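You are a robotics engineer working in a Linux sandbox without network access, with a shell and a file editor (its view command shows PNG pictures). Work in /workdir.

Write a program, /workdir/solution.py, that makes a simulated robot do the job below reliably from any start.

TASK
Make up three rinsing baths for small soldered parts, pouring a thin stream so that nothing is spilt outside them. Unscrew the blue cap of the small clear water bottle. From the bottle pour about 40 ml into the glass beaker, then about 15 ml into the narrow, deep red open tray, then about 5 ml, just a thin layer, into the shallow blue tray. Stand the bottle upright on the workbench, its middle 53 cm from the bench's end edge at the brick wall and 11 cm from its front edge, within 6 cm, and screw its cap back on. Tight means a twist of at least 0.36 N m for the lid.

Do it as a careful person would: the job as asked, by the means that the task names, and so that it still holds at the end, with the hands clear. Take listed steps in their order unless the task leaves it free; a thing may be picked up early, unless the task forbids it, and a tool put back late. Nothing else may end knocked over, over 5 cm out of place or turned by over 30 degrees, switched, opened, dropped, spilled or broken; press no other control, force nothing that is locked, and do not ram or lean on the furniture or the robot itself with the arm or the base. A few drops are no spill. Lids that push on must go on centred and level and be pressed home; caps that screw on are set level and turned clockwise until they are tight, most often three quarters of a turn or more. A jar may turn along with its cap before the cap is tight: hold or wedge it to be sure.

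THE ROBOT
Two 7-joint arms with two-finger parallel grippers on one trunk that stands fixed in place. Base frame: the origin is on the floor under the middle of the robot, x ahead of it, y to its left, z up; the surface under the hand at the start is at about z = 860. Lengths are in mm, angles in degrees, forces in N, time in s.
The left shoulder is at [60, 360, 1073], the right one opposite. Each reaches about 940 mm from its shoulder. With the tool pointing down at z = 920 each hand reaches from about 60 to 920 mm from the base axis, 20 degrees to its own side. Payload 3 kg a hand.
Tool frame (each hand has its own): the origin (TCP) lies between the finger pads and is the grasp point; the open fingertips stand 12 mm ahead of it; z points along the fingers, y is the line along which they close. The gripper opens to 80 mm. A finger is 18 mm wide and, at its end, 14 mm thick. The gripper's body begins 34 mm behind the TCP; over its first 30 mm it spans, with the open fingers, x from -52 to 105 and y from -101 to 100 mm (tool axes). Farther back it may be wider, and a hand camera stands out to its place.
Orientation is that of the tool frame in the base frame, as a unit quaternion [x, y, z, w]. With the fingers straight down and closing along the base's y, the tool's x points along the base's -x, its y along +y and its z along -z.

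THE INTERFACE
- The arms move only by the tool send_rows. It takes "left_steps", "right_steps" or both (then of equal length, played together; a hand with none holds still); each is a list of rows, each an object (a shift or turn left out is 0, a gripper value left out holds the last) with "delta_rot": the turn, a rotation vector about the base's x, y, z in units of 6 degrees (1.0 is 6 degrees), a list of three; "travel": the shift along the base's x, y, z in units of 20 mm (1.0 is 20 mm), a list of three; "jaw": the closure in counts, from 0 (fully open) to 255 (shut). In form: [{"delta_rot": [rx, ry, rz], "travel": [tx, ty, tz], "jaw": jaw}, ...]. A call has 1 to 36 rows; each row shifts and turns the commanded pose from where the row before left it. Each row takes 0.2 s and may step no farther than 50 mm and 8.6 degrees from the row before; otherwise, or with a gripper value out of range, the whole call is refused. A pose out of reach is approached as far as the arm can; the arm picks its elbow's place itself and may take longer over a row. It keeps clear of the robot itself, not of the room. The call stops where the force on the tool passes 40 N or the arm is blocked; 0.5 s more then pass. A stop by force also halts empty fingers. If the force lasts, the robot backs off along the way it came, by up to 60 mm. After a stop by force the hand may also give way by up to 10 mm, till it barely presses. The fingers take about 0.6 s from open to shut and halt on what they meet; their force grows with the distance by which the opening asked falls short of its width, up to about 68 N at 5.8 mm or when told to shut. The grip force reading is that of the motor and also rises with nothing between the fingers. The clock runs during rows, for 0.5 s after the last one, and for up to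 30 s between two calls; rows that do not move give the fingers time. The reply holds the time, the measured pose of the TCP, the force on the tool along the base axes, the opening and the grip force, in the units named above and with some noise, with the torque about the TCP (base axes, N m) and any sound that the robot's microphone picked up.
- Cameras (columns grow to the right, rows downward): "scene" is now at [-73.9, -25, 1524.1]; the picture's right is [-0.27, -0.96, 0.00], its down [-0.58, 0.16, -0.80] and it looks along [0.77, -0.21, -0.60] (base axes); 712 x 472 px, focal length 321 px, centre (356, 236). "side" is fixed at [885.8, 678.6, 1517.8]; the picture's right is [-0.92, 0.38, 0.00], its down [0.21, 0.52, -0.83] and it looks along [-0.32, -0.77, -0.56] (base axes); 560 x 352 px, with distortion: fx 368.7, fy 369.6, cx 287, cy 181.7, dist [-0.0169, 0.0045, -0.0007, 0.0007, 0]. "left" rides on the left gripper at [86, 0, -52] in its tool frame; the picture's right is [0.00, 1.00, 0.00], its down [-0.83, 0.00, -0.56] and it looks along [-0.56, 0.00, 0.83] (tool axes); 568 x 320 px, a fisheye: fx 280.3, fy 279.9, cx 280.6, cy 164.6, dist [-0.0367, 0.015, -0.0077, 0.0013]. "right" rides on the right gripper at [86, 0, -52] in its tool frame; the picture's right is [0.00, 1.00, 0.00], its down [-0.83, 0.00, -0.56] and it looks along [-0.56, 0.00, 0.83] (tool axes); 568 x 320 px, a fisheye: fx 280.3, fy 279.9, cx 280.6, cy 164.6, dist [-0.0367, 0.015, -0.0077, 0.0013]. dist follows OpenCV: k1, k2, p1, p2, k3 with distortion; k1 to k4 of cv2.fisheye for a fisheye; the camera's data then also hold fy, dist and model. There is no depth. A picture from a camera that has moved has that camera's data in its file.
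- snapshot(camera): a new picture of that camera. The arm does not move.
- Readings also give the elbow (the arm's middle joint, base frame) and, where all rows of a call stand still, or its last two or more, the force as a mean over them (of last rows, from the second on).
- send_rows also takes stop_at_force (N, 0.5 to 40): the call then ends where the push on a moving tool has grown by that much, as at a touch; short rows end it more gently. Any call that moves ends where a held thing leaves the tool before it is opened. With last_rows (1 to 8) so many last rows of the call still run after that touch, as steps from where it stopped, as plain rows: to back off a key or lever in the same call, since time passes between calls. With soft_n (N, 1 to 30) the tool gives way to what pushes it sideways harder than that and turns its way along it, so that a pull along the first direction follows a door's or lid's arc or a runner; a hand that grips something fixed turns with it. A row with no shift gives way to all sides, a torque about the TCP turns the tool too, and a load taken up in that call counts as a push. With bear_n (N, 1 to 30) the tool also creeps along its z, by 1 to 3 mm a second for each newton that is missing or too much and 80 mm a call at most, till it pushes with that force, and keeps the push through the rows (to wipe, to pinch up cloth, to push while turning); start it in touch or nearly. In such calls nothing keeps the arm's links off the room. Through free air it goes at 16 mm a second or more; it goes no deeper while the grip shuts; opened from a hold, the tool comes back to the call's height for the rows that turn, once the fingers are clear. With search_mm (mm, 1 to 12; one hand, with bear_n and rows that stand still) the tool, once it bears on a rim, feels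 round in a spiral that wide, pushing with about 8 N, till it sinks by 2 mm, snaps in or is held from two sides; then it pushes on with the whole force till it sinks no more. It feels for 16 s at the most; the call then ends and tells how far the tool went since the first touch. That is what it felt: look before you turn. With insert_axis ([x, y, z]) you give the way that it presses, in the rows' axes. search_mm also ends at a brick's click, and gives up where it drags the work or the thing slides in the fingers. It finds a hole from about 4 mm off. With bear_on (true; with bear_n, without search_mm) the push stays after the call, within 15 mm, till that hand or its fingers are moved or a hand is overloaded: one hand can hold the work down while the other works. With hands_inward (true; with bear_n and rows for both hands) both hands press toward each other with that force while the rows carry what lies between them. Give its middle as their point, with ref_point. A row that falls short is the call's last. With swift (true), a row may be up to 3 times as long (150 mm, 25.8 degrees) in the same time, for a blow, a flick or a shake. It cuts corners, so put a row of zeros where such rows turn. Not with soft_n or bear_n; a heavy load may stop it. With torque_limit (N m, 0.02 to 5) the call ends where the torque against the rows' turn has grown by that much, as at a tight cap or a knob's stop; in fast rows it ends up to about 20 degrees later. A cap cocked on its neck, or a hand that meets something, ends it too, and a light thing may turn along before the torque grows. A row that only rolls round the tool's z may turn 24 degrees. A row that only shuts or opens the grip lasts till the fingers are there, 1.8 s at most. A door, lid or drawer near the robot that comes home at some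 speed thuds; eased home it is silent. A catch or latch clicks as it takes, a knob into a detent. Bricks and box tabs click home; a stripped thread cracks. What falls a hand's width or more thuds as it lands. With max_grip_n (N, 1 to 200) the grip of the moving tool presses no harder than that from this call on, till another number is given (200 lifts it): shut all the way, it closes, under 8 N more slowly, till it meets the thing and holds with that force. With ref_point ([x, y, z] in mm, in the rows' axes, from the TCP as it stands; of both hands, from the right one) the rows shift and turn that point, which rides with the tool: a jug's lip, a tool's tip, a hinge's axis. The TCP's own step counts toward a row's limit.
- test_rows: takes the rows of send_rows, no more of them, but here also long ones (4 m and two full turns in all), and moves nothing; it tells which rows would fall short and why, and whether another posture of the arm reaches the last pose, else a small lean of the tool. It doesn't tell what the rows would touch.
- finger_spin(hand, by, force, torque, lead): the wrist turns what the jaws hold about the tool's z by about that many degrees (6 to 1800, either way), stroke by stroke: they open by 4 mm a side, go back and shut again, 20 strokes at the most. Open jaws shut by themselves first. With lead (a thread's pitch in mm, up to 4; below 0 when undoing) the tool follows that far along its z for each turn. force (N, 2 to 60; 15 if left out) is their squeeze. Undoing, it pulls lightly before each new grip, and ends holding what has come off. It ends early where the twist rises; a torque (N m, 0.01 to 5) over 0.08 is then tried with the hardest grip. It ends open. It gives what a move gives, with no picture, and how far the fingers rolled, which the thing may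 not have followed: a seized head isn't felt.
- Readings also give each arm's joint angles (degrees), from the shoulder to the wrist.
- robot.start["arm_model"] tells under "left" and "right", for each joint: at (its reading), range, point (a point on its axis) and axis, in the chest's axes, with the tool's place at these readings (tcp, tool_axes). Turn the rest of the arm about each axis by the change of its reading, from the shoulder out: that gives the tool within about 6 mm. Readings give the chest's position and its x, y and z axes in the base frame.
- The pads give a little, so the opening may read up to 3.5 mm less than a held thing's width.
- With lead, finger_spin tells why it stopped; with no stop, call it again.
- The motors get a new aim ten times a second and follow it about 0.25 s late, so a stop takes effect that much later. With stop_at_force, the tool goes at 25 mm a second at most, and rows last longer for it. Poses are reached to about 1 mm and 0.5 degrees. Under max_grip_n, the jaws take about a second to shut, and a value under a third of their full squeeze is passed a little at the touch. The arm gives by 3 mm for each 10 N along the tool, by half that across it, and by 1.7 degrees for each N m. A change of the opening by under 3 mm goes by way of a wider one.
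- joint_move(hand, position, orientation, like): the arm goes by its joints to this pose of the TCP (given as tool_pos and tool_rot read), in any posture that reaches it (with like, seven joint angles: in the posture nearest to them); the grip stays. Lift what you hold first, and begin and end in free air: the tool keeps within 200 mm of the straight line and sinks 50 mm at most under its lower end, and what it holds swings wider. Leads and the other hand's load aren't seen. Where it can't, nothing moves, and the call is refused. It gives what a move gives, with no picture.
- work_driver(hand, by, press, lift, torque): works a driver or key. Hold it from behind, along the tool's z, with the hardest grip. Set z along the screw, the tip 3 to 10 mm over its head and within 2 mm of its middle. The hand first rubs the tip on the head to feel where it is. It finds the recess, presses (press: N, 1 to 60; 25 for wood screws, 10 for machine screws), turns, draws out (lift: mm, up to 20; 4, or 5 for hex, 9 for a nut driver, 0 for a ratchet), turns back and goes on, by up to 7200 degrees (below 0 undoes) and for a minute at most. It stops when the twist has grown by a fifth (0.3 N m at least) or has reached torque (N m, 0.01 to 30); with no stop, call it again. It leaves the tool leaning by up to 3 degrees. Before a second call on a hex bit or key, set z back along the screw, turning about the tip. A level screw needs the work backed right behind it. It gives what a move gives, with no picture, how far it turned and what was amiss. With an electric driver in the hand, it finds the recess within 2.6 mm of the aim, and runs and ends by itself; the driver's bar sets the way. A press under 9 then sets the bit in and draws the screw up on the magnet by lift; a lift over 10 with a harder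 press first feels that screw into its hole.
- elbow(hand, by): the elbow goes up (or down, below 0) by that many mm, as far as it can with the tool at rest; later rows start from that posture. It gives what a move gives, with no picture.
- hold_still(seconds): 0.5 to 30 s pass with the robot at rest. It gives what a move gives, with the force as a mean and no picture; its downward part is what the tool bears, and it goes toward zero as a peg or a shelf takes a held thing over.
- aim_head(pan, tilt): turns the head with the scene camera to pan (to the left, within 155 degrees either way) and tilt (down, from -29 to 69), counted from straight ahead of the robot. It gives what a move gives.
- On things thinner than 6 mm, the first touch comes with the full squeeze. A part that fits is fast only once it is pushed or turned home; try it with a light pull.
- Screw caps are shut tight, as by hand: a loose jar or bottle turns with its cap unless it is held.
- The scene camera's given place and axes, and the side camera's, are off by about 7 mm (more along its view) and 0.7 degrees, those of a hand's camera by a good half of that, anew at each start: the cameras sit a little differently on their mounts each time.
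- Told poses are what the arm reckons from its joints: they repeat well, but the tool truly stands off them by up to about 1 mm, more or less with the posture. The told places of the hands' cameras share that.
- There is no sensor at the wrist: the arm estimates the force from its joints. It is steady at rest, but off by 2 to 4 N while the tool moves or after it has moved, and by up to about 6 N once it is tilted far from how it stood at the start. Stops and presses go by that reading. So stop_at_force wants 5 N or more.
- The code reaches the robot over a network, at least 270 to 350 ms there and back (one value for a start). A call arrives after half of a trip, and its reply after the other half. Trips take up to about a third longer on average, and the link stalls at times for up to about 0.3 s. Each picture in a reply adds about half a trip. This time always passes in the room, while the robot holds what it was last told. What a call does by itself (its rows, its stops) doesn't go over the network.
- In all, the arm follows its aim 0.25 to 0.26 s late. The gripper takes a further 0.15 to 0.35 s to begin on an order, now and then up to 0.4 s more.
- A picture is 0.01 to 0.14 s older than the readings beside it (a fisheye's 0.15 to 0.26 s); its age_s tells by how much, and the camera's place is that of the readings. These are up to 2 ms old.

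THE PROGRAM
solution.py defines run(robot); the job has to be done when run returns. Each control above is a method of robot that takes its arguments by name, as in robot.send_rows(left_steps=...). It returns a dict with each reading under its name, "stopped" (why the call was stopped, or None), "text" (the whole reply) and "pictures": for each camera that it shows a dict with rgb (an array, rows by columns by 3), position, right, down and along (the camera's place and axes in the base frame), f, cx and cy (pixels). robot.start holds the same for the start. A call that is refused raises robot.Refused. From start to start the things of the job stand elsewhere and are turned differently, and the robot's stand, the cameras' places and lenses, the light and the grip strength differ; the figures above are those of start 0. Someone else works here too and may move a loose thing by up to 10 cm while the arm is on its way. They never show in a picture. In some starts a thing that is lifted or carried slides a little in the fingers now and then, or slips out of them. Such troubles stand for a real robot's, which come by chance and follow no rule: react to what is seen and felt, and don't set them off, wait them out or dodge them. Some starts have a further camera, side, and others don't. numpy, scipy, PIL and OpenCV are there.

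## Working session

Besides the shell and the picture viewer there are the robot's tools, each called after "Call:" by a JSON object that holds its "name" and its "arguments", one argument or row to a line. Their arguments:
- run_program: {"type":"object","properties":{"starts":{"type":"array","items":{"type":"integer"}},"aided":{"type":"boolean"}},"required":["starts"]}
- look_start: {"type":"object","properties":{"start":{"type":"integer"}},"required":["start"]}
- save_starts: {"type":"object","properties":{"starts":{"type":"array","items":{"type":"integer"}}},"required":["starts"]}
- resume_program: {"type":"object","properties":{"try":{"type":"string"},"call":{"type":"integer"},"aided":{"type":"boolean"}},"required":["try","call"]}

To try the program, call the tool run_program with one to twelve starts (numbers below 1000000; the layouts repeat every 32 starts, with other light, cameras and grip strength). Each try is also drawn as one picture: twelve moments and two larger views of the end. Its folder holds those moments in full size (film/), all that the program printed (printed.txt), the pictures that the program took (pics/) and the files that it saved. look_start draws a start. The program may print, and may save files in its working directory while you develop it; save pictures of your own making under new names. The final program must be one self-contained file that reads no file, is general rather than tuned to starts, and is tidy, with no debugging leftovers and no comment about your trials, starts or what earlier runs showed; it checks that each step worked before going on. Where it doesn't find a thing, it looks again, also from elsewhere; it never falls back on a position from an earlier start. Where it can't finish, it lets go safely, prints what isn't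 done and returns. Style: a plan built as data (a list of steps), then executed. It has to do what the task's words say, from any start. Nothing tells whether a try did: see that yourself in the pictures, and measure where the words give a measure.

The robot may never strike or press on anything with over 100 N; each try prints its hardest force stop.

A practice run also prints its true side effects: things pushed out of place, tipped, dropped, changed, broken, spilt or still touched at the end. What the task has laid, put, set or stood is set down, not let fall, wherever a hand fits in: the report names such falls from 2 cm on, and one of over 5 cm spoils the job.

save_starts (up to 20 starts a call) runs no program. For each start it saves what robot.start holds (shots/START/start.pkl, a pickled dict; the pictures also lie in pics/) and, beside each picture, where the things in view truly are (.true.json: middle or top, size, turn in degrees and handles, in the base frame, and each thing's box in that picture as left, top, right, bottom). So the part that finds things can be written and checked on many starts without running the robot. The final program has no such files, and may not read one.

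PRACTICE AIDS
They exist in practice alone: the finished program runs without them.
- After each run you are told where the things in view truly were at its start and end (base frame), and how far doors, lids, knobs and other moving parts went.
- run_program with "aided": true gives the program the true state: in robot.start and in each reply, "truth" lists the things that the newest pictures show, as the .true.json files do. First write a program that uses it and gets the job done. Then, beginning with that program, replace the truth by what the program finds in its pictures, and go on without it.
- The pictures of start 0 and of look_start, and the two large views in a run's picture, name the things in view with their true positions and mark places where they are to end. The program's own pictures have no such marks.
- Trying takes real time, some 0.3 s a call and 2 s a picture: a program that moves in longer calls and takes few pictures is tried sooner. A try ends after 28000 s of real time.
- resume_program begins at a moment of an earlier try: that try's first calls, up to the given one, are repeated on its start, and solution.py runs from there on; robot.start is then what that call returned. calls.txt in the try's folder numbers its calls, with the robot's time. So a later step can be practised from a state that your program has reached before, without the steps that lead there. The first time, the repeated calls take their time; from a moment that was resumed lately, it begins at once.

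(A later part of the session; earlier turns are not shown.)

```bash
cd /workdir && cat src/p2_vision.py
```

```text
# ---------------------------------------------------------------- pictures

CAMERA_PLACE = np.array([86.3, 0.0, -52.3])      # in the tool frame
CAMERA_AXES = np.array([[0, 1, 0], [-0.82686, 0, -0.56241], [-0.56241, 0, 0.82686]])


class View:
    """A picture from a hand's fisheye camera, and where that camera and its tool stood."""

    def __init__(self, picture, mount=(0.0, 0.0, 0.0, 0.0)):
        self.picture = picture
        told = np.array([picture["right"], picture["down"], picture["along"]], float)
        self.place = np.array(picture["position"], float) + np.asarray(mount[:3]) @ told
        self.axes = turn(UP, mount[3]) @ told
        rot = Rotation.from_matrix(told.T @ CAMERA_AXES).as_matrix()
        self.tool = (picture["position"] - rot @ CAMERA_PLACE, rot)
        self.focal = np.array([picture["f"], picture["fy"]], float)
        self.centre = np.array([picture["cx"], picture["cy"]], float)
        self.lens = np.r_[np.array(picture["dist"][:4])[::-1], 1.0]
        self.size = np.array(picture["rgb"].shape[1::-1])
        self.hidden = np.zeros(self.size[::-1], np.uint8)

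    @cached_property
    def rgb(self):
        """The picture, with the colour cast of its bright parts taken out."""
        rgb = self.picture["rgb"].astype(np.float32)
        top = rgb.max(-1)
        pale = (top > 0.5 * np.percentile(top, 90)) & (top < 250) & (rgb.min(-1) > 0.72 * top)
        if pale.sum() < 500:
            return rgb
        cast = np.median(rgb[pale] / top[pale, None], axis=0)
        return rgb * (cast.mean() / cast).astype(np.float32)

    @cached_property
    def light(self):
        return np.log(self.picture["rgb"].astype(np.float32).mean(-1) + 10)

    def tint(self, colour, blur=0.6):
        """How red or blue each pixel is, whatever its brightness: 0 for grey."""
        rgb = cv2.GaussianBlur(self.rgb, (0, 0), blur)
        return excess(rgb, colour) / (rgb.sum(-1) + 40)

    def pixels(self, points):
        seen = (np.asarray(points, float) - self.place) @ self.axes.T
        off = np.hypot(seen[..., 0], seen[..., 1]) + 1e-9
        angle = np.arctan2(off, seen[..., 2])
        scale = angle * np.polyval(self.lens, np.minimum(angle, 1.2) ** 2) / off
        return seen[..., :2] * scale[..., None] * self.focal + self.centre

    def rays(self, pixels):
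        flat = (np.asarray(pixels, float) - self.centre) / self.focal
        off = np.linalg.norm(flat, axis=-1, keepdims=True) + 1e-9
        angle = off
        for _ in range(6):
            angle = off / np.polyval(self.lens, angle ** 2)
        return np.concatenate([flat * np.sin(angle) / off, np.cos(angle)], -1) @ self.axes

    def meet(self, ray, height):
        """Where a ray from the camera is this high over the bench."""
        return self.place + ray * (BENCH_Z + height - self.place[2]) / ray[2]

    def holds(self, pixels, margin=2):
        inside = ((pixels >= margin) & (pixels < self.size - 1 - margin)).all(-1)
        inside &= np.linalg.norm((pixels - self.centre) / self.focal, axis=-1) < 1.0
        return inside & (sample(self.hidden, pixels) == 0)

    def outline(self, points):
        return cv2.convexHull(self.pixels(points).astype(np.float32))[:, 0]

    def without(self, *bodies):
        """The same view, less what these convex bodies (points in the tool frame) cover."""
        view, (place, rot) = copy.copy(self), self.tool
        view.hidden = self.hidden.copy()
        for body in bodies:
            cv2.fillConvexPoly(view.hidden, self.outline(place + body @ rot.T).round().astype(np.int32), 1)
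        return view

    def sample(self, image, points):
        return sample(image, self.pixels(points))


def sample(image, pixels):
    values = ndimage.map_coordinates(image, pixels.reshape(-1, 2).T[::-1], order=1, mode="nearest")
    return values.reshape(pixels.shape[:-1])


def peak(values):
    """The place of the greatest value, to a fraction of a step."""
    i = int(np.clip(np.argmax(values), 1, len(values) - 2))
    before, here, after = values[i - 1:i + 2]
    return i + float(np.clip(0.5 * (after - before) / max(2 * here - before - after, 1e-9), -1, 1))


# ---------------------------------------------------------------- a hand's camera on its mount

PAD_HALF, PAD_TIP, PAD_ROOT, PAD_THICK = 9.0, 10.2, -4.5, 9.0


def pad_edges(opening):
    """Points on the outline of the two dark finger pads, and their outward ways (tool frame)."""
    points, outward = [], []
    for side in (-1, 1):
        inner, outer = side * opening / 2, side * (opening / 2 + PAD_THICK)
        for s in np.linspace(0.2, 0.8, 7):
            y, z = inner + s * (outer - inner), PAD_ROOT + s * (PAD_TIP - PAD_ROOT)
            points += [(PAD_HALF, y, PAD_TIP), (-PAD_HALF, y, PAD_ROOT), (PAD_HALF, outer, z)]
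            outward += [(0, 0, 1), (0, 0, -1), (0, side, 0)]
    return np.array(points), np.array(outward, float)


def find_mount(pictures, opening=80.0):
    """How the camera sits off its told place (shift and roll), from the pads in its pictures."""
    pose = View(pictures[-1]).tool
    lights = [View(picture).light for picture in pictures]
    light = cv2.GaussianBlur(np.max(lights, axis=0), (0, 0), 0.8)
    points, outward = pad_edges(opening)
    points, outward = pose[0] + points @ pose[1].T, outward @ pose[1].T

    def outline(mount):
        view = View(pictures[-1], mount)
        at = view.pixels(points)
        return at, unit(view.pixels(points + outward) - at)

    best = (-np.inf, None)
    shifts = grid(np.arange(-26, 27), np.arange(-26, 27)).reshape(-1, 1, 2)
    for depth in np.arange(-9, 9.1, 1.5):
        at, out = outline((0, 0, depth, 0))
        step = sample(light, at + 2 * out + shifts) - sample(light, at - 2 * out + shifts)
        score = np.clip(step, -0.3, 0.5).mean(1)
        best = max(best, (score.max(), at + shifts[score.argmax()]), key=lambda item: item[0])
    mount = least_squares(lambda m: (outline(m)[0] - best[1]).ravel(), np.zeros(4)).x
    offsets = np.arange(-3, 3.1, 0.5)
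    for _ in range(2):
        at, out = outline(mount)
        across = sample(np.exp(light), at[:, None] + offsets[:, None] * out[:, None])
        edge = at + out * np.array([[offsets[0] + 0.5 * peak(np.gradient(a))] for a in across])
        fit = least_squares(lambda m: ((outline(m)[0] - edge) * out).sum(1), mount,
                            loss="soft_l1", f_scale=0.4)
        mount = fit.x
    return mount if best[0] > 0.3 and np.median(np.abs(fit.fun)) < 0.7 else None


# ---------------------------------------------------------------- the bench

class Bench:
    """The bench top's frame: depth from its front edge, and distance from its end at the wall."""

    def __init__(self, corner, angle):
        self.corner, self.angle = np.asarray(corner, float), angle
        self.axes = yaw(angle)[:2, :2]

    def point(self, local, height=0.0):
        xy = self.corner + np.asarray(local, float) @ self.axes.T
        return np.concatenate([xy, np.full(xy.shape[:-1] + (1,), BENCH_Z + height)], -1)

    def local(self, points):
        return (np.asarray(points, float)[..., :2] - self.corner) @ self.axes


def edge_points(view, lines):
    """Where each line of points first passes from the dark beyond the bench on to its white top."""
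    pixels = view.pixels(lines)
    grey = sample(view.rgb.min(-1), pixels)
    seen = view.holds(pixels)
    white = np.percentile(grey[seen], 85) if seen.any() else 255
    found = []
    for line, values, ok in zip(lines, grey, seen):
        run = np.convolve((values > 0.62 * white) & ok, np.ones(20), "valid") == 20
        i = int(run.argmax())
        if run.any() and i > 16 and ok[i - 16] and values[i - 16:i - 8].min() < 0.55 * white:
            top = np.median(values[i + 8:i + 20])
            found.append(line[i + int(np.argmax(values[i:] > 0.87 * top)) - 1, :2])
    return np.reshape(found, (-1, 2))


def front_edge(view):
    """Slope and offset (x against y) of the bench's front edge, or None."""
    lines = Bench((0, 0), 0).point(grid(np.arange(-500, 600, 15), np.arange(350, 900, 2))[..., ::-1])
    x, y = edge_points(view, lines).T
    if len(x) < 20:
        return None
    fit = least_squares(lambda p: p[0] * y + p[1] - x, (0.0, np.median(x)), loss="cauchy",
                        f_scale=2, x_scale=(0.01, 1))
    return fit.x if (np.abs(fit.fun) < 5).sum() >= 20 else None


def end_edge(view, bench):
    """How far along the front edge the bench ends, or None."""
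    lines = bench.point(grid(np.arange(130, 400, 8), np.arange(-850, -100, 2)))
    ends = bench.local(edge_points(view, lines))[:, 1]
    agree = np.abs(ends[:, None] - ends) < 6
    if len(ends) == 0 or agree.sum(1).max() < 10:
        return None
    return float(np.median(ends[agree[agree.sum(1).argmax()]]))


def find_bench(views):
    lines = [line for line in map(front_edge, views) if line is not None]
    if not lines:
        return None
    slope, offset = np.mean(lines, axis=0)
    bench = Bench((offset, 0), -math.degrees(math.atan(slope)))
    ends = [end for end in (end_edge(view, bench) for view in views) if end is not None]
    if not ends:
        return None
    end = np.mean([end for end in ends if end < min(ends) + 25])
    return Bench(bench.point((0, end))[:2], bench.angle)


# ---------------------------------------------------------------- the things

def block(length, width, height):
    return np.array([(x * length / 2, y * width / 2, z * height)
                     for x in (-1, 1) for y in (-1, 1) for z in (0, 1)])


RING_Z, LIP_Z, CAP_Z = 131.3, 148.0, 135.0      # over the bottle's foot
BEAKER_RADIUS, BEAKER_HEIGHT = 35.0, 95.0
RING_CORE, RING_TUBE, INNER_RADIUS = 13.65, 1.0, 26.5
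RING = drum(RING_CORE + RING_TUBE, -0.7, 0.7)
CAP = np.vstack([drum(15.2, 1.0, 15.0), drum(14.4, 0.0, 16.0)])

Shape = namedtuple("Shape", "colour points turns")
SHAPES = {
    "red tray": Shape("red", block(50, 34, 20), True),
    "blue tray": Shape("blue", block(60, 50, 8), True),
    "capped bottle": Shape("blue", np.vstack([CAP + CAP_Z * UP, RING + RING_Z * UP]), False),
    "open bottle": Shape("blue", RING + RING_Z * UP, False),
    "cap": Shape("blue", CAP, False),
}
Sighting = namedtuple("Sighting", "xy angle doubt")


class Patch:
    """A coloured patch in a picture, held as how far its outline reaches in each direction."""

    ways = circle(1.0, n=36)[:, :2]

    def __init__(self, view, outline):
        self.view = view
        self.whole = bool(view.holds(outline).all())
        rays = view.rays(outline)
        self.ray = unit(rays.mean(0))
        sideways = unit(np.cross(self.ray, view.axes[1]))
        self.axes = np.array([sideways, np.cross(self.ray, sideways), self.ray])
        self.reach = self.support(view.place + rays)

    def support(self, points):
        seen = (points - self.view.place) @ self.axes.T
        return ((seen[:, :2] / np.maximum(seen[:, 2:], 1e-3)) @ self.ways.T).max(0)

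    def facing(self, direction, degrees):
        """Which of the directions lie within so many degrees of this one in space."""
        return self.ways @ unit(self.axes[:2] @ direction) > math.cos(math.radians(degrees))

    def misfit(self, points):
        """By how many pixels a body's outline differs from the patch's, in each direction."""
        return (self.support(points) - self.reach) * self.view.focal[0]


def excess(rgb, colour):
    """By how much red or blue outweighs the other colours."""
    r, g, b = np.moveaxis(rgb, -1, 0)
    return b - r if colour == "blue" else r - np.maximum(g, b)


def patches(view, colour):
    rgb = cv2.GaussianBlur(view.rgb, (0, 0), 0.6)
    labels, _ = ndimage.label(view.tint(colour) > 0.09)
    for i, box in enumerate(ndimage.find_objects(labels), 1):
        box = tuple(slice(max(s.start - 4, 0), s.stop + 4) for s in box)
        mine = labels[box] == i
        if mine.sum() < 40:
            continue
        amount = excess(rgb[box], colour)
        full = ndimage.maximum_filter(np.where(mine, amount, 0), 7)
        share = np.where(ndimage.binary_dilation(mine, iterations=3), amount / (full + 1e-9), 0)
        fine = cv2.resize(share, None, fx=4, fy=4, interpolation=cv2.INTER_LINEAR)
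        dots = cv2.findNonZero((fine > 0.5).astype(np.uint8))
        yield Patch(view, (cv2.convexHull(dots)[:, 0] - 1.5) / 4 + (box[1].start, box[0].start))


def fit_shape(patch, name):
    """Where the thing stands if this patch is its outline, or None if it cannot be."""
    shape, view = SHAPES[name], patch.view
    height = shape.points[:, 2].mean()
    if not patch.whole or patch.ray[2] > -0.15:
        return None
    start = view.meet(patch.ray, height)
    pixel = np.linalg.norm(start - view.place) / view.focal[0]
    used = patch.facing(-UP, 115) if name == "open bottle" else slice(None)

    def misfit(p):
        return patch.misfit(shape.points @ yaw(p[2]).T + on_bench(p[:2]))[used] + p[3]

    if abs(misfit((*start[:2], 0, 0)).mean()) * pixel > 8:
        return None
    fits = [least_squares(misfit, (*start[:2], angle, 0), loss="soft_l1", f_scale=0.7)
            for angle in ((0, 45, 90, 135) if shape.turns else (0,))]
    fit = min(fits, key=lambda f: f.cost)
    rough, swollen = np.sqrt(np.mean(fit.fun ** 2)) * pixel, abs(fit.x[3] + 1.3) * pixel
    if rough > 0.6 + 0.5 * pixel or swollen > 1.2 + 1.3 * pixel:
        return None
    return Sighting(fit.x[:2], wrap(fit.x[2], 180), (pixel + rough) / -patch.ray[2])


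def rim_share(view, centre):
    """How much of the beaker's rim shows as a thin dark line, if that is its centre."""
    rings = centre + (BEAKER_RADIUS + np.arange(-4.5, 4.6, 0.5))[:, None, None] * circle(1.0, n=72)
    light = ndimage.gaussian_filter1d(view.sample(view.light, rings), 0.7, axis=1, mode="wrap")
    dark = np.minimum(light[:3].mean(0), light[-3:].mean(0)) - light[7:12].min(0) > 0.04
    return (dark & view.holds(view.pixels(rings[9]))).mean()


def find_beaker(view, bench, zone, least=0.62):
    """The beaker's thin dark rim, as the best circle of its size at its height."""
    reach = int(BEAKER_RADIUS) + 8
    local = grid(np.arange(zone[0] - reach, zone[1] + reach), np.arange(zone[2] - reach, zone[3] + reach))
    pixels = view.pixels(bench.point(local, BEAKER_HEIGHT))
    seen = view.holds(pixels).astype(np.float32)
    light = sample(view.light, pixels)
    uu, vv, uv = (ndimage.gaussian_filter(light, 1.5, order) for order in ((2, 0), (0, 2), (1, 1)))
    weight = seen / (np.sqrt(uu ** 2 + vv ** 2 + 2 * uv ** 2) + 0.004)
    du, dv = np.moveaxis(grid(np.arange(-reach, reach + 1.0), np.arange(-reach, reach + 1.0)), -1, 0)
    radius = np.hypot(du, dv) + 1e-9
    rim = np.exp(-0.5 * ((radius - BEAKER_RADIUS) / 0.9) ** 2)
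    rim = rim / rim.sum() / radius ** 2
    score = sum(cv2.filter2D((part * weight).astype(np.float32), -1, (rim * way).astype(np.float32))
                for part, way in ((uu, du * du), (vv, dv * dv), (uv, 2 * du * dv)))
    score = score[reach:-reach, reach:-reach]
    tops = sorted(np.argwhere(score == ndimage.maximum_filter(score, 15)), key=lambda top: -score[tuple(top)])
    centres = [bench.point((zone[0] + i, zone[2] + j), BEAKER_HEIGHT) for i, j in tops[:5]]
    share, centre = max(((rim_share(view, centre), centre) for centre in centres), key=lambda item: item[0])
    way = centre - view.place
    if share < least:
        return None
    return Sighting(centre[:2], 0.0, way @ way / view.focal[0] / -way[2] / share ** 2)


def find_thing(view, name, bench, zone):
    """The best sighting of a thing within a zone (depth from, to; distance from, to), or None."""
    if name == "beaker":
        return find_beaker(view, bench, zone)
    found = []
    for form in ("capped bottle", "open bottle") if name == "bottle" else (name,):
        for patch in patches(view, SHAPES[form].colour):
            depth, distance = bench.local(view.meet(patch.ray, SHAPES[form].points[:, 2].mean()))
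            if zone[0] <= depth <= zone[1] and zone[2] <= distance <= zone[3]:
                found.append(fit_shape(patch, form))
    return min(filter(None, found), key=lambda sighting: sighting.doubt, default=None)


def shows_bath(view, name, sighting, ring):
    """Whether a bath is at its place, as seen through the neck of the bottle (ring: tool frame)."""
    if name == "beaker":
        seen = find_beaker(view, Bench(sighting.xy, 0), (-15, 15, -15, 15), least=0.36)
        return bool(seen) and np.linalg.norm(seen.xy - sighting.xy) < 8
    shape, middle = SHAPES[name], on_bench(sighting.xy)
    corners = view.outline(middle + shape.points @ yaw(sighting.angle).T)
    sides = np.roll(corners, -1, axis=0) - corners
    edge = np.vstack([corner + np.outer(np.arange(3, length - 3, 4) / length, side)
                      for corner, side, length in zip(corners, sides, np.linalg.norm(sides, axis=1))])
    outward = unit(np.gradient(edge, axis=0))[:, ::-1] * (1, -1)
    hoop = ring + circle(RING_CORE) @ LEVEL
    view = view.without(*(point + 2.0 * np.vstack([np.eye(3), -np.eye(3)]) for point in hoop))
    shifts = grid(np.arange(-90, 91, 3), np.arange(-90, 91, 3)).reshape(-1, 1, 2)
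    inside, outside = edge - 3 * outward + shifts, edge + 4 * outward + shifts
    tint = view.tint(shape.colour, 1.5)
    steps = np.clip((sample(tint, inside) - sample(tint, outside)) / 0.02, -1, 1)
    score = (steps * (view.holds(inside) & view.holds(outside))).mean(1)
    pixel = np.linalg.norm(middle - view.place) / view.focal[0]
    return score.max() > 0.35 and np.linalg.norm(shifts[score.argmax()]) * pixel < 7


def find_ring(view, near, axis, spread, standing=False):
    """Where the blue ring on the bottle's neck is, within spread of near, or None.

    The ring of a standing bottle is looked for at the height of near alone."""
    toward = unit(np.cross(np.cross(axis, view.place - near), axis))
    radial = Rotation.from_rotvec(np.outer(np.linspace(-72, 72, 25), axis), degrees=True).apply(toward)
    pixel = np.linalg.norm(near - view.place) / view.focal[0]
    across = np.arange(-spread, spread + pixel, min(2 * pixel, 0.7)) / pixel
    if standing:
        ways, shifts = np.eye(3)[:2], grid(across, [0.0])
        depths = np.outer(across * pixel, toward)
    else:
        ways, shifts = np.eye(3), grid(across, across)
        count = 2 * math.ceil(spread / (60 * pixel ** 2)) + 1
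        depths = np.outer(np.linspace(-spread, spread, count), unit(near - view.place))
    shifts = shifts.reshape(-1, 1, 2)

    def outline(offset, beyond=0.0):
        core = near + offset + RING_CORE * radial
        outward = unit(np.cross(core - view.place, np.cross(axis, radial)))
        return view.pixels(core + (RING_TUBE + beyond) * outward)

    tint = view.tint("blue", 1.0)
    best = (-np.inf, None)
    for depth in depths:
        inside, *outside = (sample(tint, outline(depth, beyond) + shifts)
                            for beyond in (-0.7, 0.5 + 1.5 * pixel, 3.0, 4.5))
        score = np.clip(inside - np.maximum(np.max(outside, axis=0), 0), -0.1, 0.2).mean(1)
        best = max(best, (score.max(), outline(depth) + shifts[score.argmax()]), key=lambda item: item[0])
    if best[0] < 0.04:
        return None
    fit = least_squares(lambda p: (outline(p @ ways) - best[1]).ravel(), np.zeros(len(ways)))
    offsets = np.arange(-3, 3.1, 0.25)
    channels = cv2.split(cv2.GaussianBlur(view.rgb, (0, 0), 0.7))
    for _ in range(3):
        at = outline(fit.x @ ways)
        out = unit(outline(fit.x @ ways, 1.0) - at)
        colours = np.array([sample(c, at[:, None] + offsets[:, None] * out[:, None]) for c in channels])
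        steep = np.linalg.norm(ndimage.gaussian_filter1d(colours, 2, order=1, mode="nearest"), axis=0)
        steep *= np.gradient(colours[2] - colours[0], axis=1) < 0
        edge = at + out * np.array([[offsets[0] + 0.25 * peak(row)] for row in steep])
        fit = least_squares(lambda p: ((outline(p @ ways) - edge) * out).sum(1), fit.x,
                            loss="cauchy", f_scale=0.3)
    return near + fit.x @ ways if np.median(np.abs(fit.fun)) < 0.45 else None


def find_neck(view, xy, spread=10.0):
    """The standing bottle near xy, by its ring alone, or None."""
    near = on_bench(xy, RING_Z)
    way = near - view.place
    if unit(way)[2] > -0.2 or not view.holds(view.pixels(near), 20):
        return None
    ring = find_ring(view, near, UP, spread, standing=True)
    return None if ring is None else Sighting(ring[:2], 0.0, way @ way / view.focal[0] / -way[2])


def wears_cap(view, ring):
    """Whether the cap is on the bottle that this camera's hand holds (ring: tool frame)."""
    place, rot = view.tool
    spots = ring + grid(np.arange(6, 11), np.arange(-8, 9, 2), [-13.0]).reshape(-1, 3)
    return np.median(view.sample(view.tint("blue"), place + spots @ rot.T)) > 0.12


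def cap_pixels(view):
    """Which pixels the cap between the fingers covers."""
    place, rot = view.tool
    pixels = grid(*map(np.arange, view.size)).swapaxes(0, 1)
    near = np.linalg.norm(pixels - view.pixels(place + 7 * rot[:, 2]), axis=-1) < 48
    return ndimage.binary_erosion(near & (view.tint("blue") > 0.12))


def find_level(view, ring, axis, lowest, highest):
    """How high the water stands in the held bottle, from its greenish edge on the far wall."""
    away = unit(np.cross(np.cross(axis, ring - view.place), axis))
    around = Rotation.from_rotvec(np.outer(np.arange(-50, 51), axis), degrees=True).apply(away)
    wall = ring + INNER_RADIUS * (around - np.outer(around[:, 2] / axis[2], axis))
    heights = np.arange(lowest - 3, highest + 3, 0.2)
    green = np.log((view.rgb[..., 1] + 10) / (view.rgb[..., 0] + 10))
    green = view.sample(green, wall + (heights - RING_Z)[:, None, None] * axis)
    steps = -ndimage.gaussian_filter(green, (4, 2), order=(1, 0))
    coloured = np.abs(ndimage.gaussian_filter(green, 2) - np.median(green)) > 0.2
    steps[ndimage.maximum_filter(coloured, (25, 9))] = 0
    middle = np.sort(steps[15:-15], axis=1)[:, 15:-25].mean(1)
    if middle.max() < 0.0012 or middle.argmax() in (0, len(middle) - 1):
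        return None
    return heights[15] + 0.2 * peak(middle)
```

```bash
cd /workdir && cat src/p3_plan.py
```

```text
# ---------------------------------------------------------------- room for the hands

class Solid:
    """A box with rounded corners that stands on the bench."""

    def __init__(self, xy, angle, length, width, height, radius=0.0):
        self.xy, self.axes = np.asarray(xy)[:2], yaw(angle)[:2, :2]
        self.half = np.array([length, width]) / 2 - radius
        self.top, self.radius = BENCH_Z + height, radius

    def gap(self, points):
        points = points[points[:, 2] < self.top + AMPLE]
        local = np.abs((points[:, :2] - self.xy) @ self.axes) - self.half
        beside = np.linalg.norm(np.maximum(local, 0), axis=1) - self.radius
        return np.hypot(np.maximum(beside, 0), np.maximum(points[:, 2] - self.top, 0)).min(initial=AMPLE)


def shell(*spans):
    """Points on the faces of a box."""
    points = grid(*(np.linspace(a, b, 2 + (b - a) // 18) for a, b in spans)).reshape(-1, 3)
    return points[(points[..., None] == np.array(spans)).any((1, 2))]


SCANT, AMPLE = 7.0, 30.0                       # the least room that will do, and plenty of it
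HAND = np.vstack([shell((-10, 10), (-62, -40), (-34, 12)), shell((-10, 10), (40, 62), (-34, 12)),
                  shell((-52, 52), (-101, 101), (-110, -34)), shell((52, 105), (-25, 25), (-80, -34)),
                  *(circle(50, z, 20) for z in range(-260, -110, 20))])
BOTTLE = np.vstack([circle(np.interp(z, (105, 129), (28, 13)), z, 16)
                    for z in (0, 21, 42, 63, 84, 105, 117, 131, 148)])
SIZES = {"beaker": (80, 80, 95, 40), "red tray": (50, 34, 20), "blue tray": (60, 50, 8),
         "bottle": (56, 56, 151, 28), "cap": (30, 30, 16, 15)}
KEEP_OUT = [                                   # depth from, to; distance from, to; height
    (-150, 60, 84, 176, 90), (-85, 15, 55, 208, 135), (-55, 75, 50, 210, 25),      # the vice
    (265, 485, 205, 375, 20), (280, 420, 400, 510, 28), (275, 330, 575, 650, 4),   # tools and parts
    (400, 480, 560, 760, 35), (360, 480, 790, 930, 200), (300, 480, 1030, 1600, 60),
    (480, 900, -300, 1600, 300),                                                   # the back
]
WORK_ZONE = (15, 410, 15, 1100)
GOAL, GOAL_RADIUS = np.array([110.0, 530.0]), 60.0

GRIP_HEIGHT, CAP_GRIP, TRAVEL = 63.0, 15.5, 215.0   # of the tool: on the bottle, on the cap, on its way
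Choice = namedtuple("Choice", "merit pose")


def best_of(choices):
    return max(choices, key=lambda choice: choice.merit, default=Choice(-np.inf, None))


def before(grasp):
    """Where the way in to a grasp on the bottle's side begins."""
    return grasp.backed(95).raised_to(105)


def above_bottle(xy, grasp_heading, turned=0.0, raised=0.0):
    """The left hand on the cap, clear of the right one that holds the bottle."""
    return Pose(on_bench(xy, CAP_Z + CAP_GRIP + raised), grasp_heading + 180 + turned, 90)


class Workplace:
    """What is known of the bench and the things on it, and where there is room."""

    def __init__(self, bench):
        self.bench = bench
        self.things = {}

    def solids(self, but=None):
        fixed = [Solid(self.bench.point(((a + b) / 2, (c + d) / 2)), self.bench.angle, b - a, d - c, top)
                 for a, b, c, d, top in KEEP_OUT]
        return fixed + [Solid(seen.xy, seen.angle, *SIZES[name])
                        for name, seen in self.things.items() if name != but]

    def room(self, points, but=None):
        return min(solid.gap(points) for solid in self.solids(but))

    def side_grasp(self, arm, xy):
        """The best pose in which this arm can take or stand the bottle there."""
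        solids, choices = self.solids("bottle"), []
        for outward in range(25, 90, 6):
            pose = Pose(on_bench(xy, GRIP_HEIGHT), arm.bearing(xy) + arm.side * outward, 0)
            points = np.vstack([p.carry(HAND) for p in [pose] + pose.steps_to(before(pose), 90, 35)])
            room = min(arm.slack(pose), *(solid.gap(points) for solid in solids))
            if room > SCANT:
                choices.append(Choice(room - 0.15 * abs(outward - 31), pose))
        return best_of(choices)

    def top_grasp(self, arm, name, xy, height):
        """The best pose for taking a thing, or putting it down, from above."""
        poses = [Pose(on_bench(xy, height), arm.side * turned, 90) for turned in range(60, 241, 20)]
        rooms = [min(arm.slack(p.shifted(50 * UP)), self.room(p.carry(HAND), name)) for p in poses]
        return best_of(Choice(room - 0.03 * abs(abs(pose.angles[0]) - 180), pose)
                       for pose, room in zip(poses, rooms) if room > SCANT)

    def spot(self, around, within, step, merit):
        """The best place within so many mm of a point of the bench, the nearer the better."""
        steps = np.arange(-(within // step), within // step + 1) * step
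        offsets = sorted(grid(steps, steps).reshape(-1, 2), key=np.linalg.norm)
        best, place = -np.inf, None
        for offset in offsets:
            distance = np.linalg.norm(offset)
            cost = 3 * distance / step
            if distance > within or AMPLE - cost < best:
                break
            if around[0] + offset[0] >= 60:
                xy = self.bench.point(around + offset)[:2]
                best, place = max((best, place), (merit(xy) - cost, xy), key=lambda item: item[0])
        if place is None:
            raise Failed("there is no free place on the bench")
        return place

    def bottle_spot(self, arms, capper, within):
        """A place near the goal where these arms can take the bottle, and the capper gets at its top."""
        def merit(xy):
            room = min(self.room(on_bench(xy) + BOTTLE, "bottle"),
                       capper.slack(above_bottle(xy, 0, raised=45)))
            if room < SCANT:
                return -np.inf
            return min(room, *(self.side_grasp(arm, xy).merit for arm in arms))
        return self.spot(GOAL, within, within / 4, merit)

    def cap_spot(self, arm):
        """A place for the cap that is out of the way of the pouring."""
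        def merit(xy):
            apart = min(np.linalg.norm(xy - seen.xy) for name, seen in self.things.items() if name != "cap")
            return min(self.top_grasp(arm, "cap", xy, CAP_GRIP).merit, (apart - 60) / 4)
        return self.spot(np.array([70.0, 850.0]), 200, 50, merit)

    def gauge_poses(self, arm):
        """Poses in which the held bottle's water is seen against bare bench, the best first."""
        choices = []
        for local in grid((10, -30, 50), GOAL[1] + arm.side * np.arange(60, 330, 40)).reshape(-1, 2):
            place = self.bench.point(local, TRAVEL)
            pose = Pose(place, arm.bearing(place) + 31 * arm.side, 0)
            behind = on_bench(pose.backed(-200).place) + np.vstack([circle(r, n=16) for r in (10, 40)])
            choices.append(Choice(self.room(behind, "bottle") - 0.02 * abs(place[0] - 620)
                                  - 0.02 * abs(place[1] - 170 * arm.side), pose))
        return [choice.pose for choice in sorted(choices, key=lambda choice: -choice.merit)]


# ---------------------------------------------------------------- pouring

ROW_TIME, CALL_GAP = 0.2, 0.9            # s: of a row, and from one call's last row to the next call
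KEPT_LEVEL, ML_PER_DEGREE = 91.5, 8.65   # what the bottle keeps lying level, and less for each degree more
DRAIN_TIME, SPARE = 3.4, 4.0             # s in which the excess runs off; ml of it left when tipping back
ML_PER_MM, EMPTY_LEVEL = 2.206, 2.1
MOUTH_RADIUS = 11.5


def tilt_keeping(volume):
    return 90 + (KEPT_LEVEL - volume) / ML_PER_DEGREE


def drained(volume, tilts):
    """What is left in the bottle after these tilts, each held for one row."""
    for tilt in tilts:
        volume -= max(tilt - tilt_keeping(volume), 0) * ML_PER_DEGREE * -math.expm1(-ROW_TIME / DRAIN_TIME)
    return volume


def tipping(volume, amount, flow):
    """Tilts, row by row, that start a stream and keep it at this flow till the last tilt is reached."""
    last = tilt_keeping(volume - amount - SPARE)
    tilts = [tilt_keeping(volume) - 2.5]
    while tilts[-1] < last:
        tilts.append(min(tilts[-1] + 0.5, tilt_keeping(drained(volume, tilts) - flow * DRAIN_TIME), last))
    return tilts


class Spout:
    """The held bottle with its lip over a bath, at any tilt."""

    def __init__(self, arm, ring, bath, xy, volume, heading, roll):
        self.arm, self.heading, self.roll = arm, heading, roll
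        self.foot = ring - (RING_Z, 0, 0)
        self.xy = xy - bath.lead * yaw(heading)[:2, 0]
        self.onset = tilt_keeping(volume)
        self.height = max(bath.lip_height, 25 + LIP_Z * math.cos(math.radians(self.onset)))

    def pose(self, tilt, height=None, shift=(0, 0), roll=None):
        """At a given height of the lip, else as low as the bottle's foot allows."""
        if height is None:
            height = self.height + 200 * max(np.diff(np.cos(np.radians([self.onset, tilt])))[0], 0)
        pose = Pose((0, 0, 0), self.heading, tilt, self.roll if roll is None else roll)
        lip = pose.carry(self.foot + (LIP_Z, 0, 0)) + MOUTH_RADIUS * yaw(self.heading) @ pitch(tilt)[:, 0]
        return pose.shifted(on_bench(self.xy + yaw(self.heading)[:2, :2] @ shift, height) - lip)

    def high(self):
        return self.pose(50, 255)

    def lookouts(self):
        """Poses from which the bath is seen beside the bottle."""
        pairs = [[self.pose(50, 255, (-back, side * aside), roll=0) for side in (-1, 1)]
                 for back, aside in ((70, 125), (130, 200))]
        return [pose for pair in pairs for pose in sorted(pair, key=self.arm.slack, reverse=True)]

    def way_down(self):
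        return [self.high()] + [self.pose(tilt) for tilt in (CHECK_TILT, self.onset - 2.5, self.onset + 5)]

    def swept(self):
        """Points of the hand and the bottle on the way down."""
        body = np.vstack([HAND, self.foot + BOTTLE @ LEVEL])
        return np.vstack([pose.carry(body) for pose in in_steps(self.way_down(), 8, 40)])


Bath = namedtuple("Bath", "name amount flow lip_height lead")     # ml, ml/s, mm, mm before its middle
CHECK_TILT = 65.0
```

```bash
cd /workdir && sed -n 1,330p src/p4_job.py
```

```text
# ---------------------------------------------------------------- the job

BOTTLE_FORCE, CAP_FORCE, TIGHT = 50.0, 45.0, 0.48      # N, N, N m
BOTTLE_WIDTH, CAP_WIDTH = 54.5, 28.7                   # as the opening reads
STROKE = 88.0
SURE = 5.0                                             # the most doubt in a place that is acted on


class Job:
    """The steps of the job, and the state that they hand on to each other."""

    def __init__(self, robot):
        self.link = Link(robot)
        self.left, self.right = self.arms = Arm(self.link, "left"), Arm(self.link, "right")
        self.place = None
        self.capped = True
        self.cap_held = False
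        self.holder = None                             # the arm that has the bottle
        self.ring = np.array([RING_Z - GRIP_HEIGHT, 0, 0])   # in the holder's tool frame
        self.gripped = self.ring                       # where the ring was when the grip was new
        self.lean = 0.0                                # of the bottle in the fingers, in degrees
        self.volume = None
        self.gauged = False                            # the volume is read, not reckoned
        self.gauge_poses = []
        self.gauge_offset = {arm: 0.0 for arm in self.arms}
        self.proven = False                            # this grip has poured before
        self.readiness = 0.0                           # ml that flow more readily than reckoned
        self.volume_before = {}

    # ---- finding things

    def note(self, view, wanted=None):
        """Takes in what a picture shows. Tells whether the wanted thing is in it."""
        things, found = self.place.things, False
        if self.holder and np.linalg.norm(view.tool[0] - self.holder.frame[0]) < 5:
            bottle = self.ring + (BOTTLE - RING_Z * UP) @ LEVEL
            view = view.without(bottle[BOTTLE[:, 2] <= RING_Z], bottle[BOTTLE[:, 2] > RING_Z - 1])
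        names = ["beaker", "red tray", "blue tray"]
        names += ["bottle"] * (self.holder is None) + ["cap"] * (not self.capped and not self.cap_held)
        for name in names:
            seen, known = find_thing(view, name, self.place.bench, WORK_ZONE), things.get(name)
            if name == wanted == "bottle" and known and not seen:
                seen = find_neck(view, known.xy)
            if not seen:
                continue
            sure = name == wanted and seen.doubt < SURE
            if (sure or not known or seen.doubt < known.doubt
                    or seen.doubt < 3 and np.linalg.norm(seen.xy - known.xy) > 20):
                things[name] = seen
            found |= sure
        return found

    def search(self, name):
        """Looks for a thing at one spot after another with a free hand, beginning where it seemed to be."""
        bench, near = self.place.bench, GOAL
        spots = list(grid((120, 300), np.arange(150, 1001, 170)).reshape(-1, 2))
        followed = []
        while spots:
            hint = self.place.things.pop(name, None)
            if hint and all(np.linalg.norm(hint.xy - xy) > 40 for xy in followed):
                followed.append(hint.xy)
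                near = bench.local(hint.xy)
                spots.append(near)
            spots.sort(key=lambda spot: -np.linalg.norm(spot - near))
            target = bench.point(spots.pop(), 240)
            arm = max((a for a in self.arms if a is not self.holder), key=lambda a: a.side * target[1])
            pose = Pose(target - 170 * yaw(arm.bearing(target))[:, 0], arm.bearing(target) + 180 * arm.side, 105)
            if arm.slack(pose) > SCANT:
                self.make_way(arm)
                arm.go(*self.way_out(arm), pose)
                if self.note(arm.look(), name):
                    return
        raise Failed(f"the {name} was not found")

    def where(self, name):
        known = self.place.things.get(name)
        if not known or known.doubt >= SURE:
            self.search(name)
        return self.place.things[name].xy

    def survey(self):
        """Finds the bench, the cameras' true places on the hands, and the things."""
        pictures = {arm: [self.link.robot.start["pictures"][arm.name]] for arm in self.arms}

        def look_from(arm, place):
            arm.go(Pose(place, 180 * arm.side, 90))
            pictures[arm].append(arm.look().picture)

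        def views():
            return [View(picture, arm.mount) for arm in self.arms for picture in pictures[arm]]

        for x in (400, 480, None):
            bench = find_bench(views())
            if bench:
                break
            if x is None:
                raise Failed("the bench was not found")
            for arm in self.arms:
                look_from(arm, (x, 260 * arm.side, 1200))
        for arm, near, far in ((self.left, 900, 720), (self.right, 430, 300)):
            self.make_way(arm)
            look_from(arm, bench.point((-144, near), 190))
            look_from(arm, bench.point((50, far), 270))
            for shift in (70, -70, None):
                mount = find_mount(pictures[arm])
                if mount is not None:
                    arm.mount = mount
                if mount is not None or shift is None:
                    break
                look_from(arm, bench.point((-160, near + shift), TRAVEL))
        self.place = Workplace(find_bench(views()) or bench)
        for view in views():
            self.note(view)
        for name in ("bottle", "beaker", "red tray", "blue tray"):
            self.where(name)

    # ---- moving about

    def withdraw(self, arm):
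        """Takes a hand that does not hold the bottle away to its place of rest."""
        if arm.at is not arm.rest:
            arm.go(*self.way_out(arm), arm.rest)

    def way_out(self, arm):
        """Back from whatever is between the open fingers, and up."""
        if arm.at.angles[1] < 45 and arm.at.height < TRAVEL - 15 and "bottle" in self.place.things \
                and np.linalg.norm(arm.at.place[:2] - self.place.things["bottle"].xy) < 40:
            return [before(arm.at), before(arm.at).raised_to(TRAVEL)]
        return [arm.at.raised_to(TRAVEL - 15)]

    def make_way(self, arm):
        for other in self.arms:
            if other is not arm and other is not self.holder and other.at.height < 320:
                self.withdraw(other)

    # ---- handling the bottle

    def hold(self, arm):
        """Gets the bottle into this hand."""
        if self.holder is arm:
            return
        if self.holder:
            self.stand(self.place.bottle_spot(self.arms, self.left, 160))
            self.release()
        for _ in range(6):
            grasp = self.place.side_grasp(arm, self.where("bottle")).pose
            if grasp is None:
                self.fetch(self.place.bottle_spot([arm], self.left, 160))
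            elif self.close_in(arm, grasp):
                return
        raise Failed("the bottle could not be taken")

    def close_in(self, arm, grasp):
        """Goes to the bottle, looking at it on the way, and grips it if it is still there."""
        self.make_way(arm)
        path = self.way_out(arm)
        for height in (TRAVEL, before(grasp).height):
            arm.go(*path, before(grasp).at_height(height), opening=80 if arm.opening < 78 else None)
            path = []
            if not self.note(arm.look(), "bottle"):
                self.search("bottle")
                return False
            shift = self.where("bottle") - grasp.place[:2]
            if np.linalg.norm(shift) > 12:
                return False
            if height == TRAVEL:
                grasp = grasp.shifted((*shift, 0))
        arm.go(grasp.backed(12), mm=20)
        ring = find_ring(arm.look(), on_bench(grasp.place, RING_Z), UP, 9)
        if ring is None:
            arm.go(*self.way_out(arm))
            self.search("bottle")
            return False
        arm.settle(Pose(on_bench(ring, GRIP_HEIGHT), *grasp.angles))
        arm.grip(BOTTLE_FORCE)
        if not arm.holds(BOTTLE_WIDTH):
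            arm.open()
            return False
        self.holder, self.gauge_poses, self.proven = arm, [], False
        self.ring = self.gripped = np.array([RING_Z - GRIP_HEIGHT, 0, 0])
        self.lean = math.degrees(math.asin(arm.frame[1][2, 2]))
        self.place.things["bottle"] = Sighting(arm.frame[0][:2], 0.0, 1.0)
        view = arm.look()
        if self.find_held(view):
            self.gripped = self.ring
        self.capped = wears_cap(view, self.ring)
        return True

    def find_held(self, view):
        """Finds the bottle's ring in the holding hand's picture. Tells whether it did."""
        place, rot = view.tool
        for lower, spread in ((0, 4), (0, 14), (24, 14)):
            ring = find_ring(view, place + rot @ (self.ring - (lower, 0, 0)), rot[:, 0], spread)
            if ring is not None:
                self.ring = (ring - place) @ rot
                return True
        return False

    def has_slid(self, view):
        return not self.find_held(view) or (np.abs(self.ring - self.gripped) > (2.5, 2.5, 1.0)).any()

    def lift(self):
        """Raises the bottle straight up from the bench, and checks that it has come along."""
        arm = self.holder
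        if "bottle" in self.place.things:
            if arm.follow(arm.at.raised_to(TRAVEL)) or not arm.holds(BOTTLE_WIDTH):
                raise Failed("the bottle did not come up with the hand")
            del self.place.things["bottle"]

    def stand(self, xy):
        """Stands the held bottle there, and keeps hold of it."""
        arm = self.holder
        grasp = self.place.side_grasp(arm, xy).pose
        self.lift()
        arm.go(arm.at.raised_to(TRAVEL), grasp.at_height(TRAVEL))
        room = 10 if self.find_held(arm.look()) else 70
        arm.go(grasp.at_height(RING_Z - self.ring[0] + room), mm=30)
        self.place.things["bottle"] = Sighting(arm.at.carry(self.ring)[:2], 0.0, 1.0)
        if not arm.lower(room + 10):
            raise Failed("the bottle did not meet the bench")

    def release(self):
        arm, self.holder = self.holder, None
        arm.open()
        arm.go(*self.way_out(arm), mm=30)

    def regrip(self):
        """Stands a bottle that has slid in the fingers, so that it can be taken afresh."""
        arm = self.holder
        self.stand(self.place.bottle_spot([arm], self.left, 160))
        self.release()
        self.hold(arm)

    def reach_down(self, name, height, arms):
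        """Brings an open hand down round a thing's top, looking at it on the way."""
        for _ in range(4):
            xy = self.where(name)
            arm = max(arms, key=lambda a: a.slack(Pose(on_bench(xy, height), 0, 90)))
            pose = self.place.top_grasp(arm, name, xy, height).pose
            if pose is None:
                raise Failed(f"no hand gets at the {name}")
            self.make_way(arm)
            arm.go(*self.way_out(arm), pose.raised_to(TRAVEL - 15), pose.shifted(50 * UP), opening=60)
            if not self.note(arm.look(), name):
                self.search(name)
            elif np.linalg.norm(self.where(name) - xy) < 10:
                pose = Pose(on_bench(self.where(name), height), *pose.angles)
                arm.go(pose.shifted(25 * UP), pose, mm=15)
                arm.settle(pose)
                return arm
        raise Failed(f"the {name} could not be reached")

    def fetch(self, xy):
        """Takes the bottle by its top from where no hand gets at its side, and stands it there."""
        arm = self.reach_down("bottle", 148, self.arms)
        if arm.grip(CAP_FORCE) < 20:
            raise Failed("the bottle's top was missed")
        way = np.vstack([on_bench(point) + BOTTLE for point in np.linspace(self.where("bottle"), xy, 20)])
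        rise = next((h for h in (25, 45) if self.place.room(way + (h - 10) * UP, "bottle") > 10), 120)
        arm.go(arm.at.shifted(rise * UP), mm=20)
        if arm.opening < 20:
            raise Failed("the bottle did not come up with the hand")
        end = Pose(on_bench(xy, 148), *arm.at.angles)
        arm.go(end.shifted(rise * UP), end.shifted(16 * UP), mm=20)
        self.place.things["bottle"] = Sighting(xy, 0.0, 3.0)
        if not arm.lower(24):
            raise Failed("the bottle did not meet the bench")
        arm.open()

    def take_bottle(self):
        """Ends with the right hand holding the bottle on the bench, where the left one gets at its cap."""
        self.hold(self.right)
        standing = self.place.things.get("bottle")
        if not standing or self.left.slack(above_bottle(standing.xy, 0, raised=45)) < 20:
            self.stand(self.place.bottle_spot([self.right], self.left, 160))

    # ---- the cap

    def on_cap(self, turned, raised=0.0):
        place, rot = self.right.frame
        return above_bottle(place + rot @ (self.ring * (1, 0, 1)), self.right.at.angles[0], turned, raised)

    def come_over_bottle(self, turned, **options):
        over = self.on_cap(turned, 45)
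        self.left.go(self.left.at.raised_to(TRAVEL - 15), over.shifted((-50, 100, 50)), over, **options)

    def come_round_cap(self, turned):
        self.come_over_bottle(turned, opening=44)
        self.left.go(self.on_cap(turned), mm=15)

    def turn_cap_hand(self, degrees, opening=None):
        self.left.go(self.left.at.turned(degrees), degrees=16, swift=True, opening=opening)

    def grip_cap(self):
        self.left.grip(CAP_FORCE)
        self.check_cap()

    def check_cap(self):
        if not self.left.holds(CAP_WIDTH):
            raise Failed("the cap is not between the fingers")

    def unscrew(self):
        if not self.capped:
            return
        arm = self.left
        self.come_round_cap(-STROKE / 2)
        for stroke in range(1, 13):
            self.grip_cap()
            self.turn_cap_hand(STROKE)
            seated = arm.at
            if stroke >= 4 and not arm.follow(seated.shifted(9 * UP), mm=3, stop_at_force=8):
                self.capped, self.cap_held = False, True
                arm.go(arm.at.shifted(36 * UP), mm=15)
                self.check_cap()
                return
            if arm.at is not seated:
                arm.go(seated, mm=3)
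            self.turn_cap_hand(-STROKE, opening=42)
        raise Failed("the cap does not come off")

    def lay_cap_aside(self):
        arm = self.left
        if self.cap_held:
            xy = self.place.cap_spot(arm)
            pose = self.place.top_grasp(arm, "cap", xy, CAP_GRIP).pose
            arm.go(arm.at.raised_to(TRAVEL - 15), pose.at_height(TRAVEL - 15), pose.shifted(14 * UP))
            self.cap_held = False
            self.place.things["cap"] = Sighting(xy, 0.0, 3.0)
```

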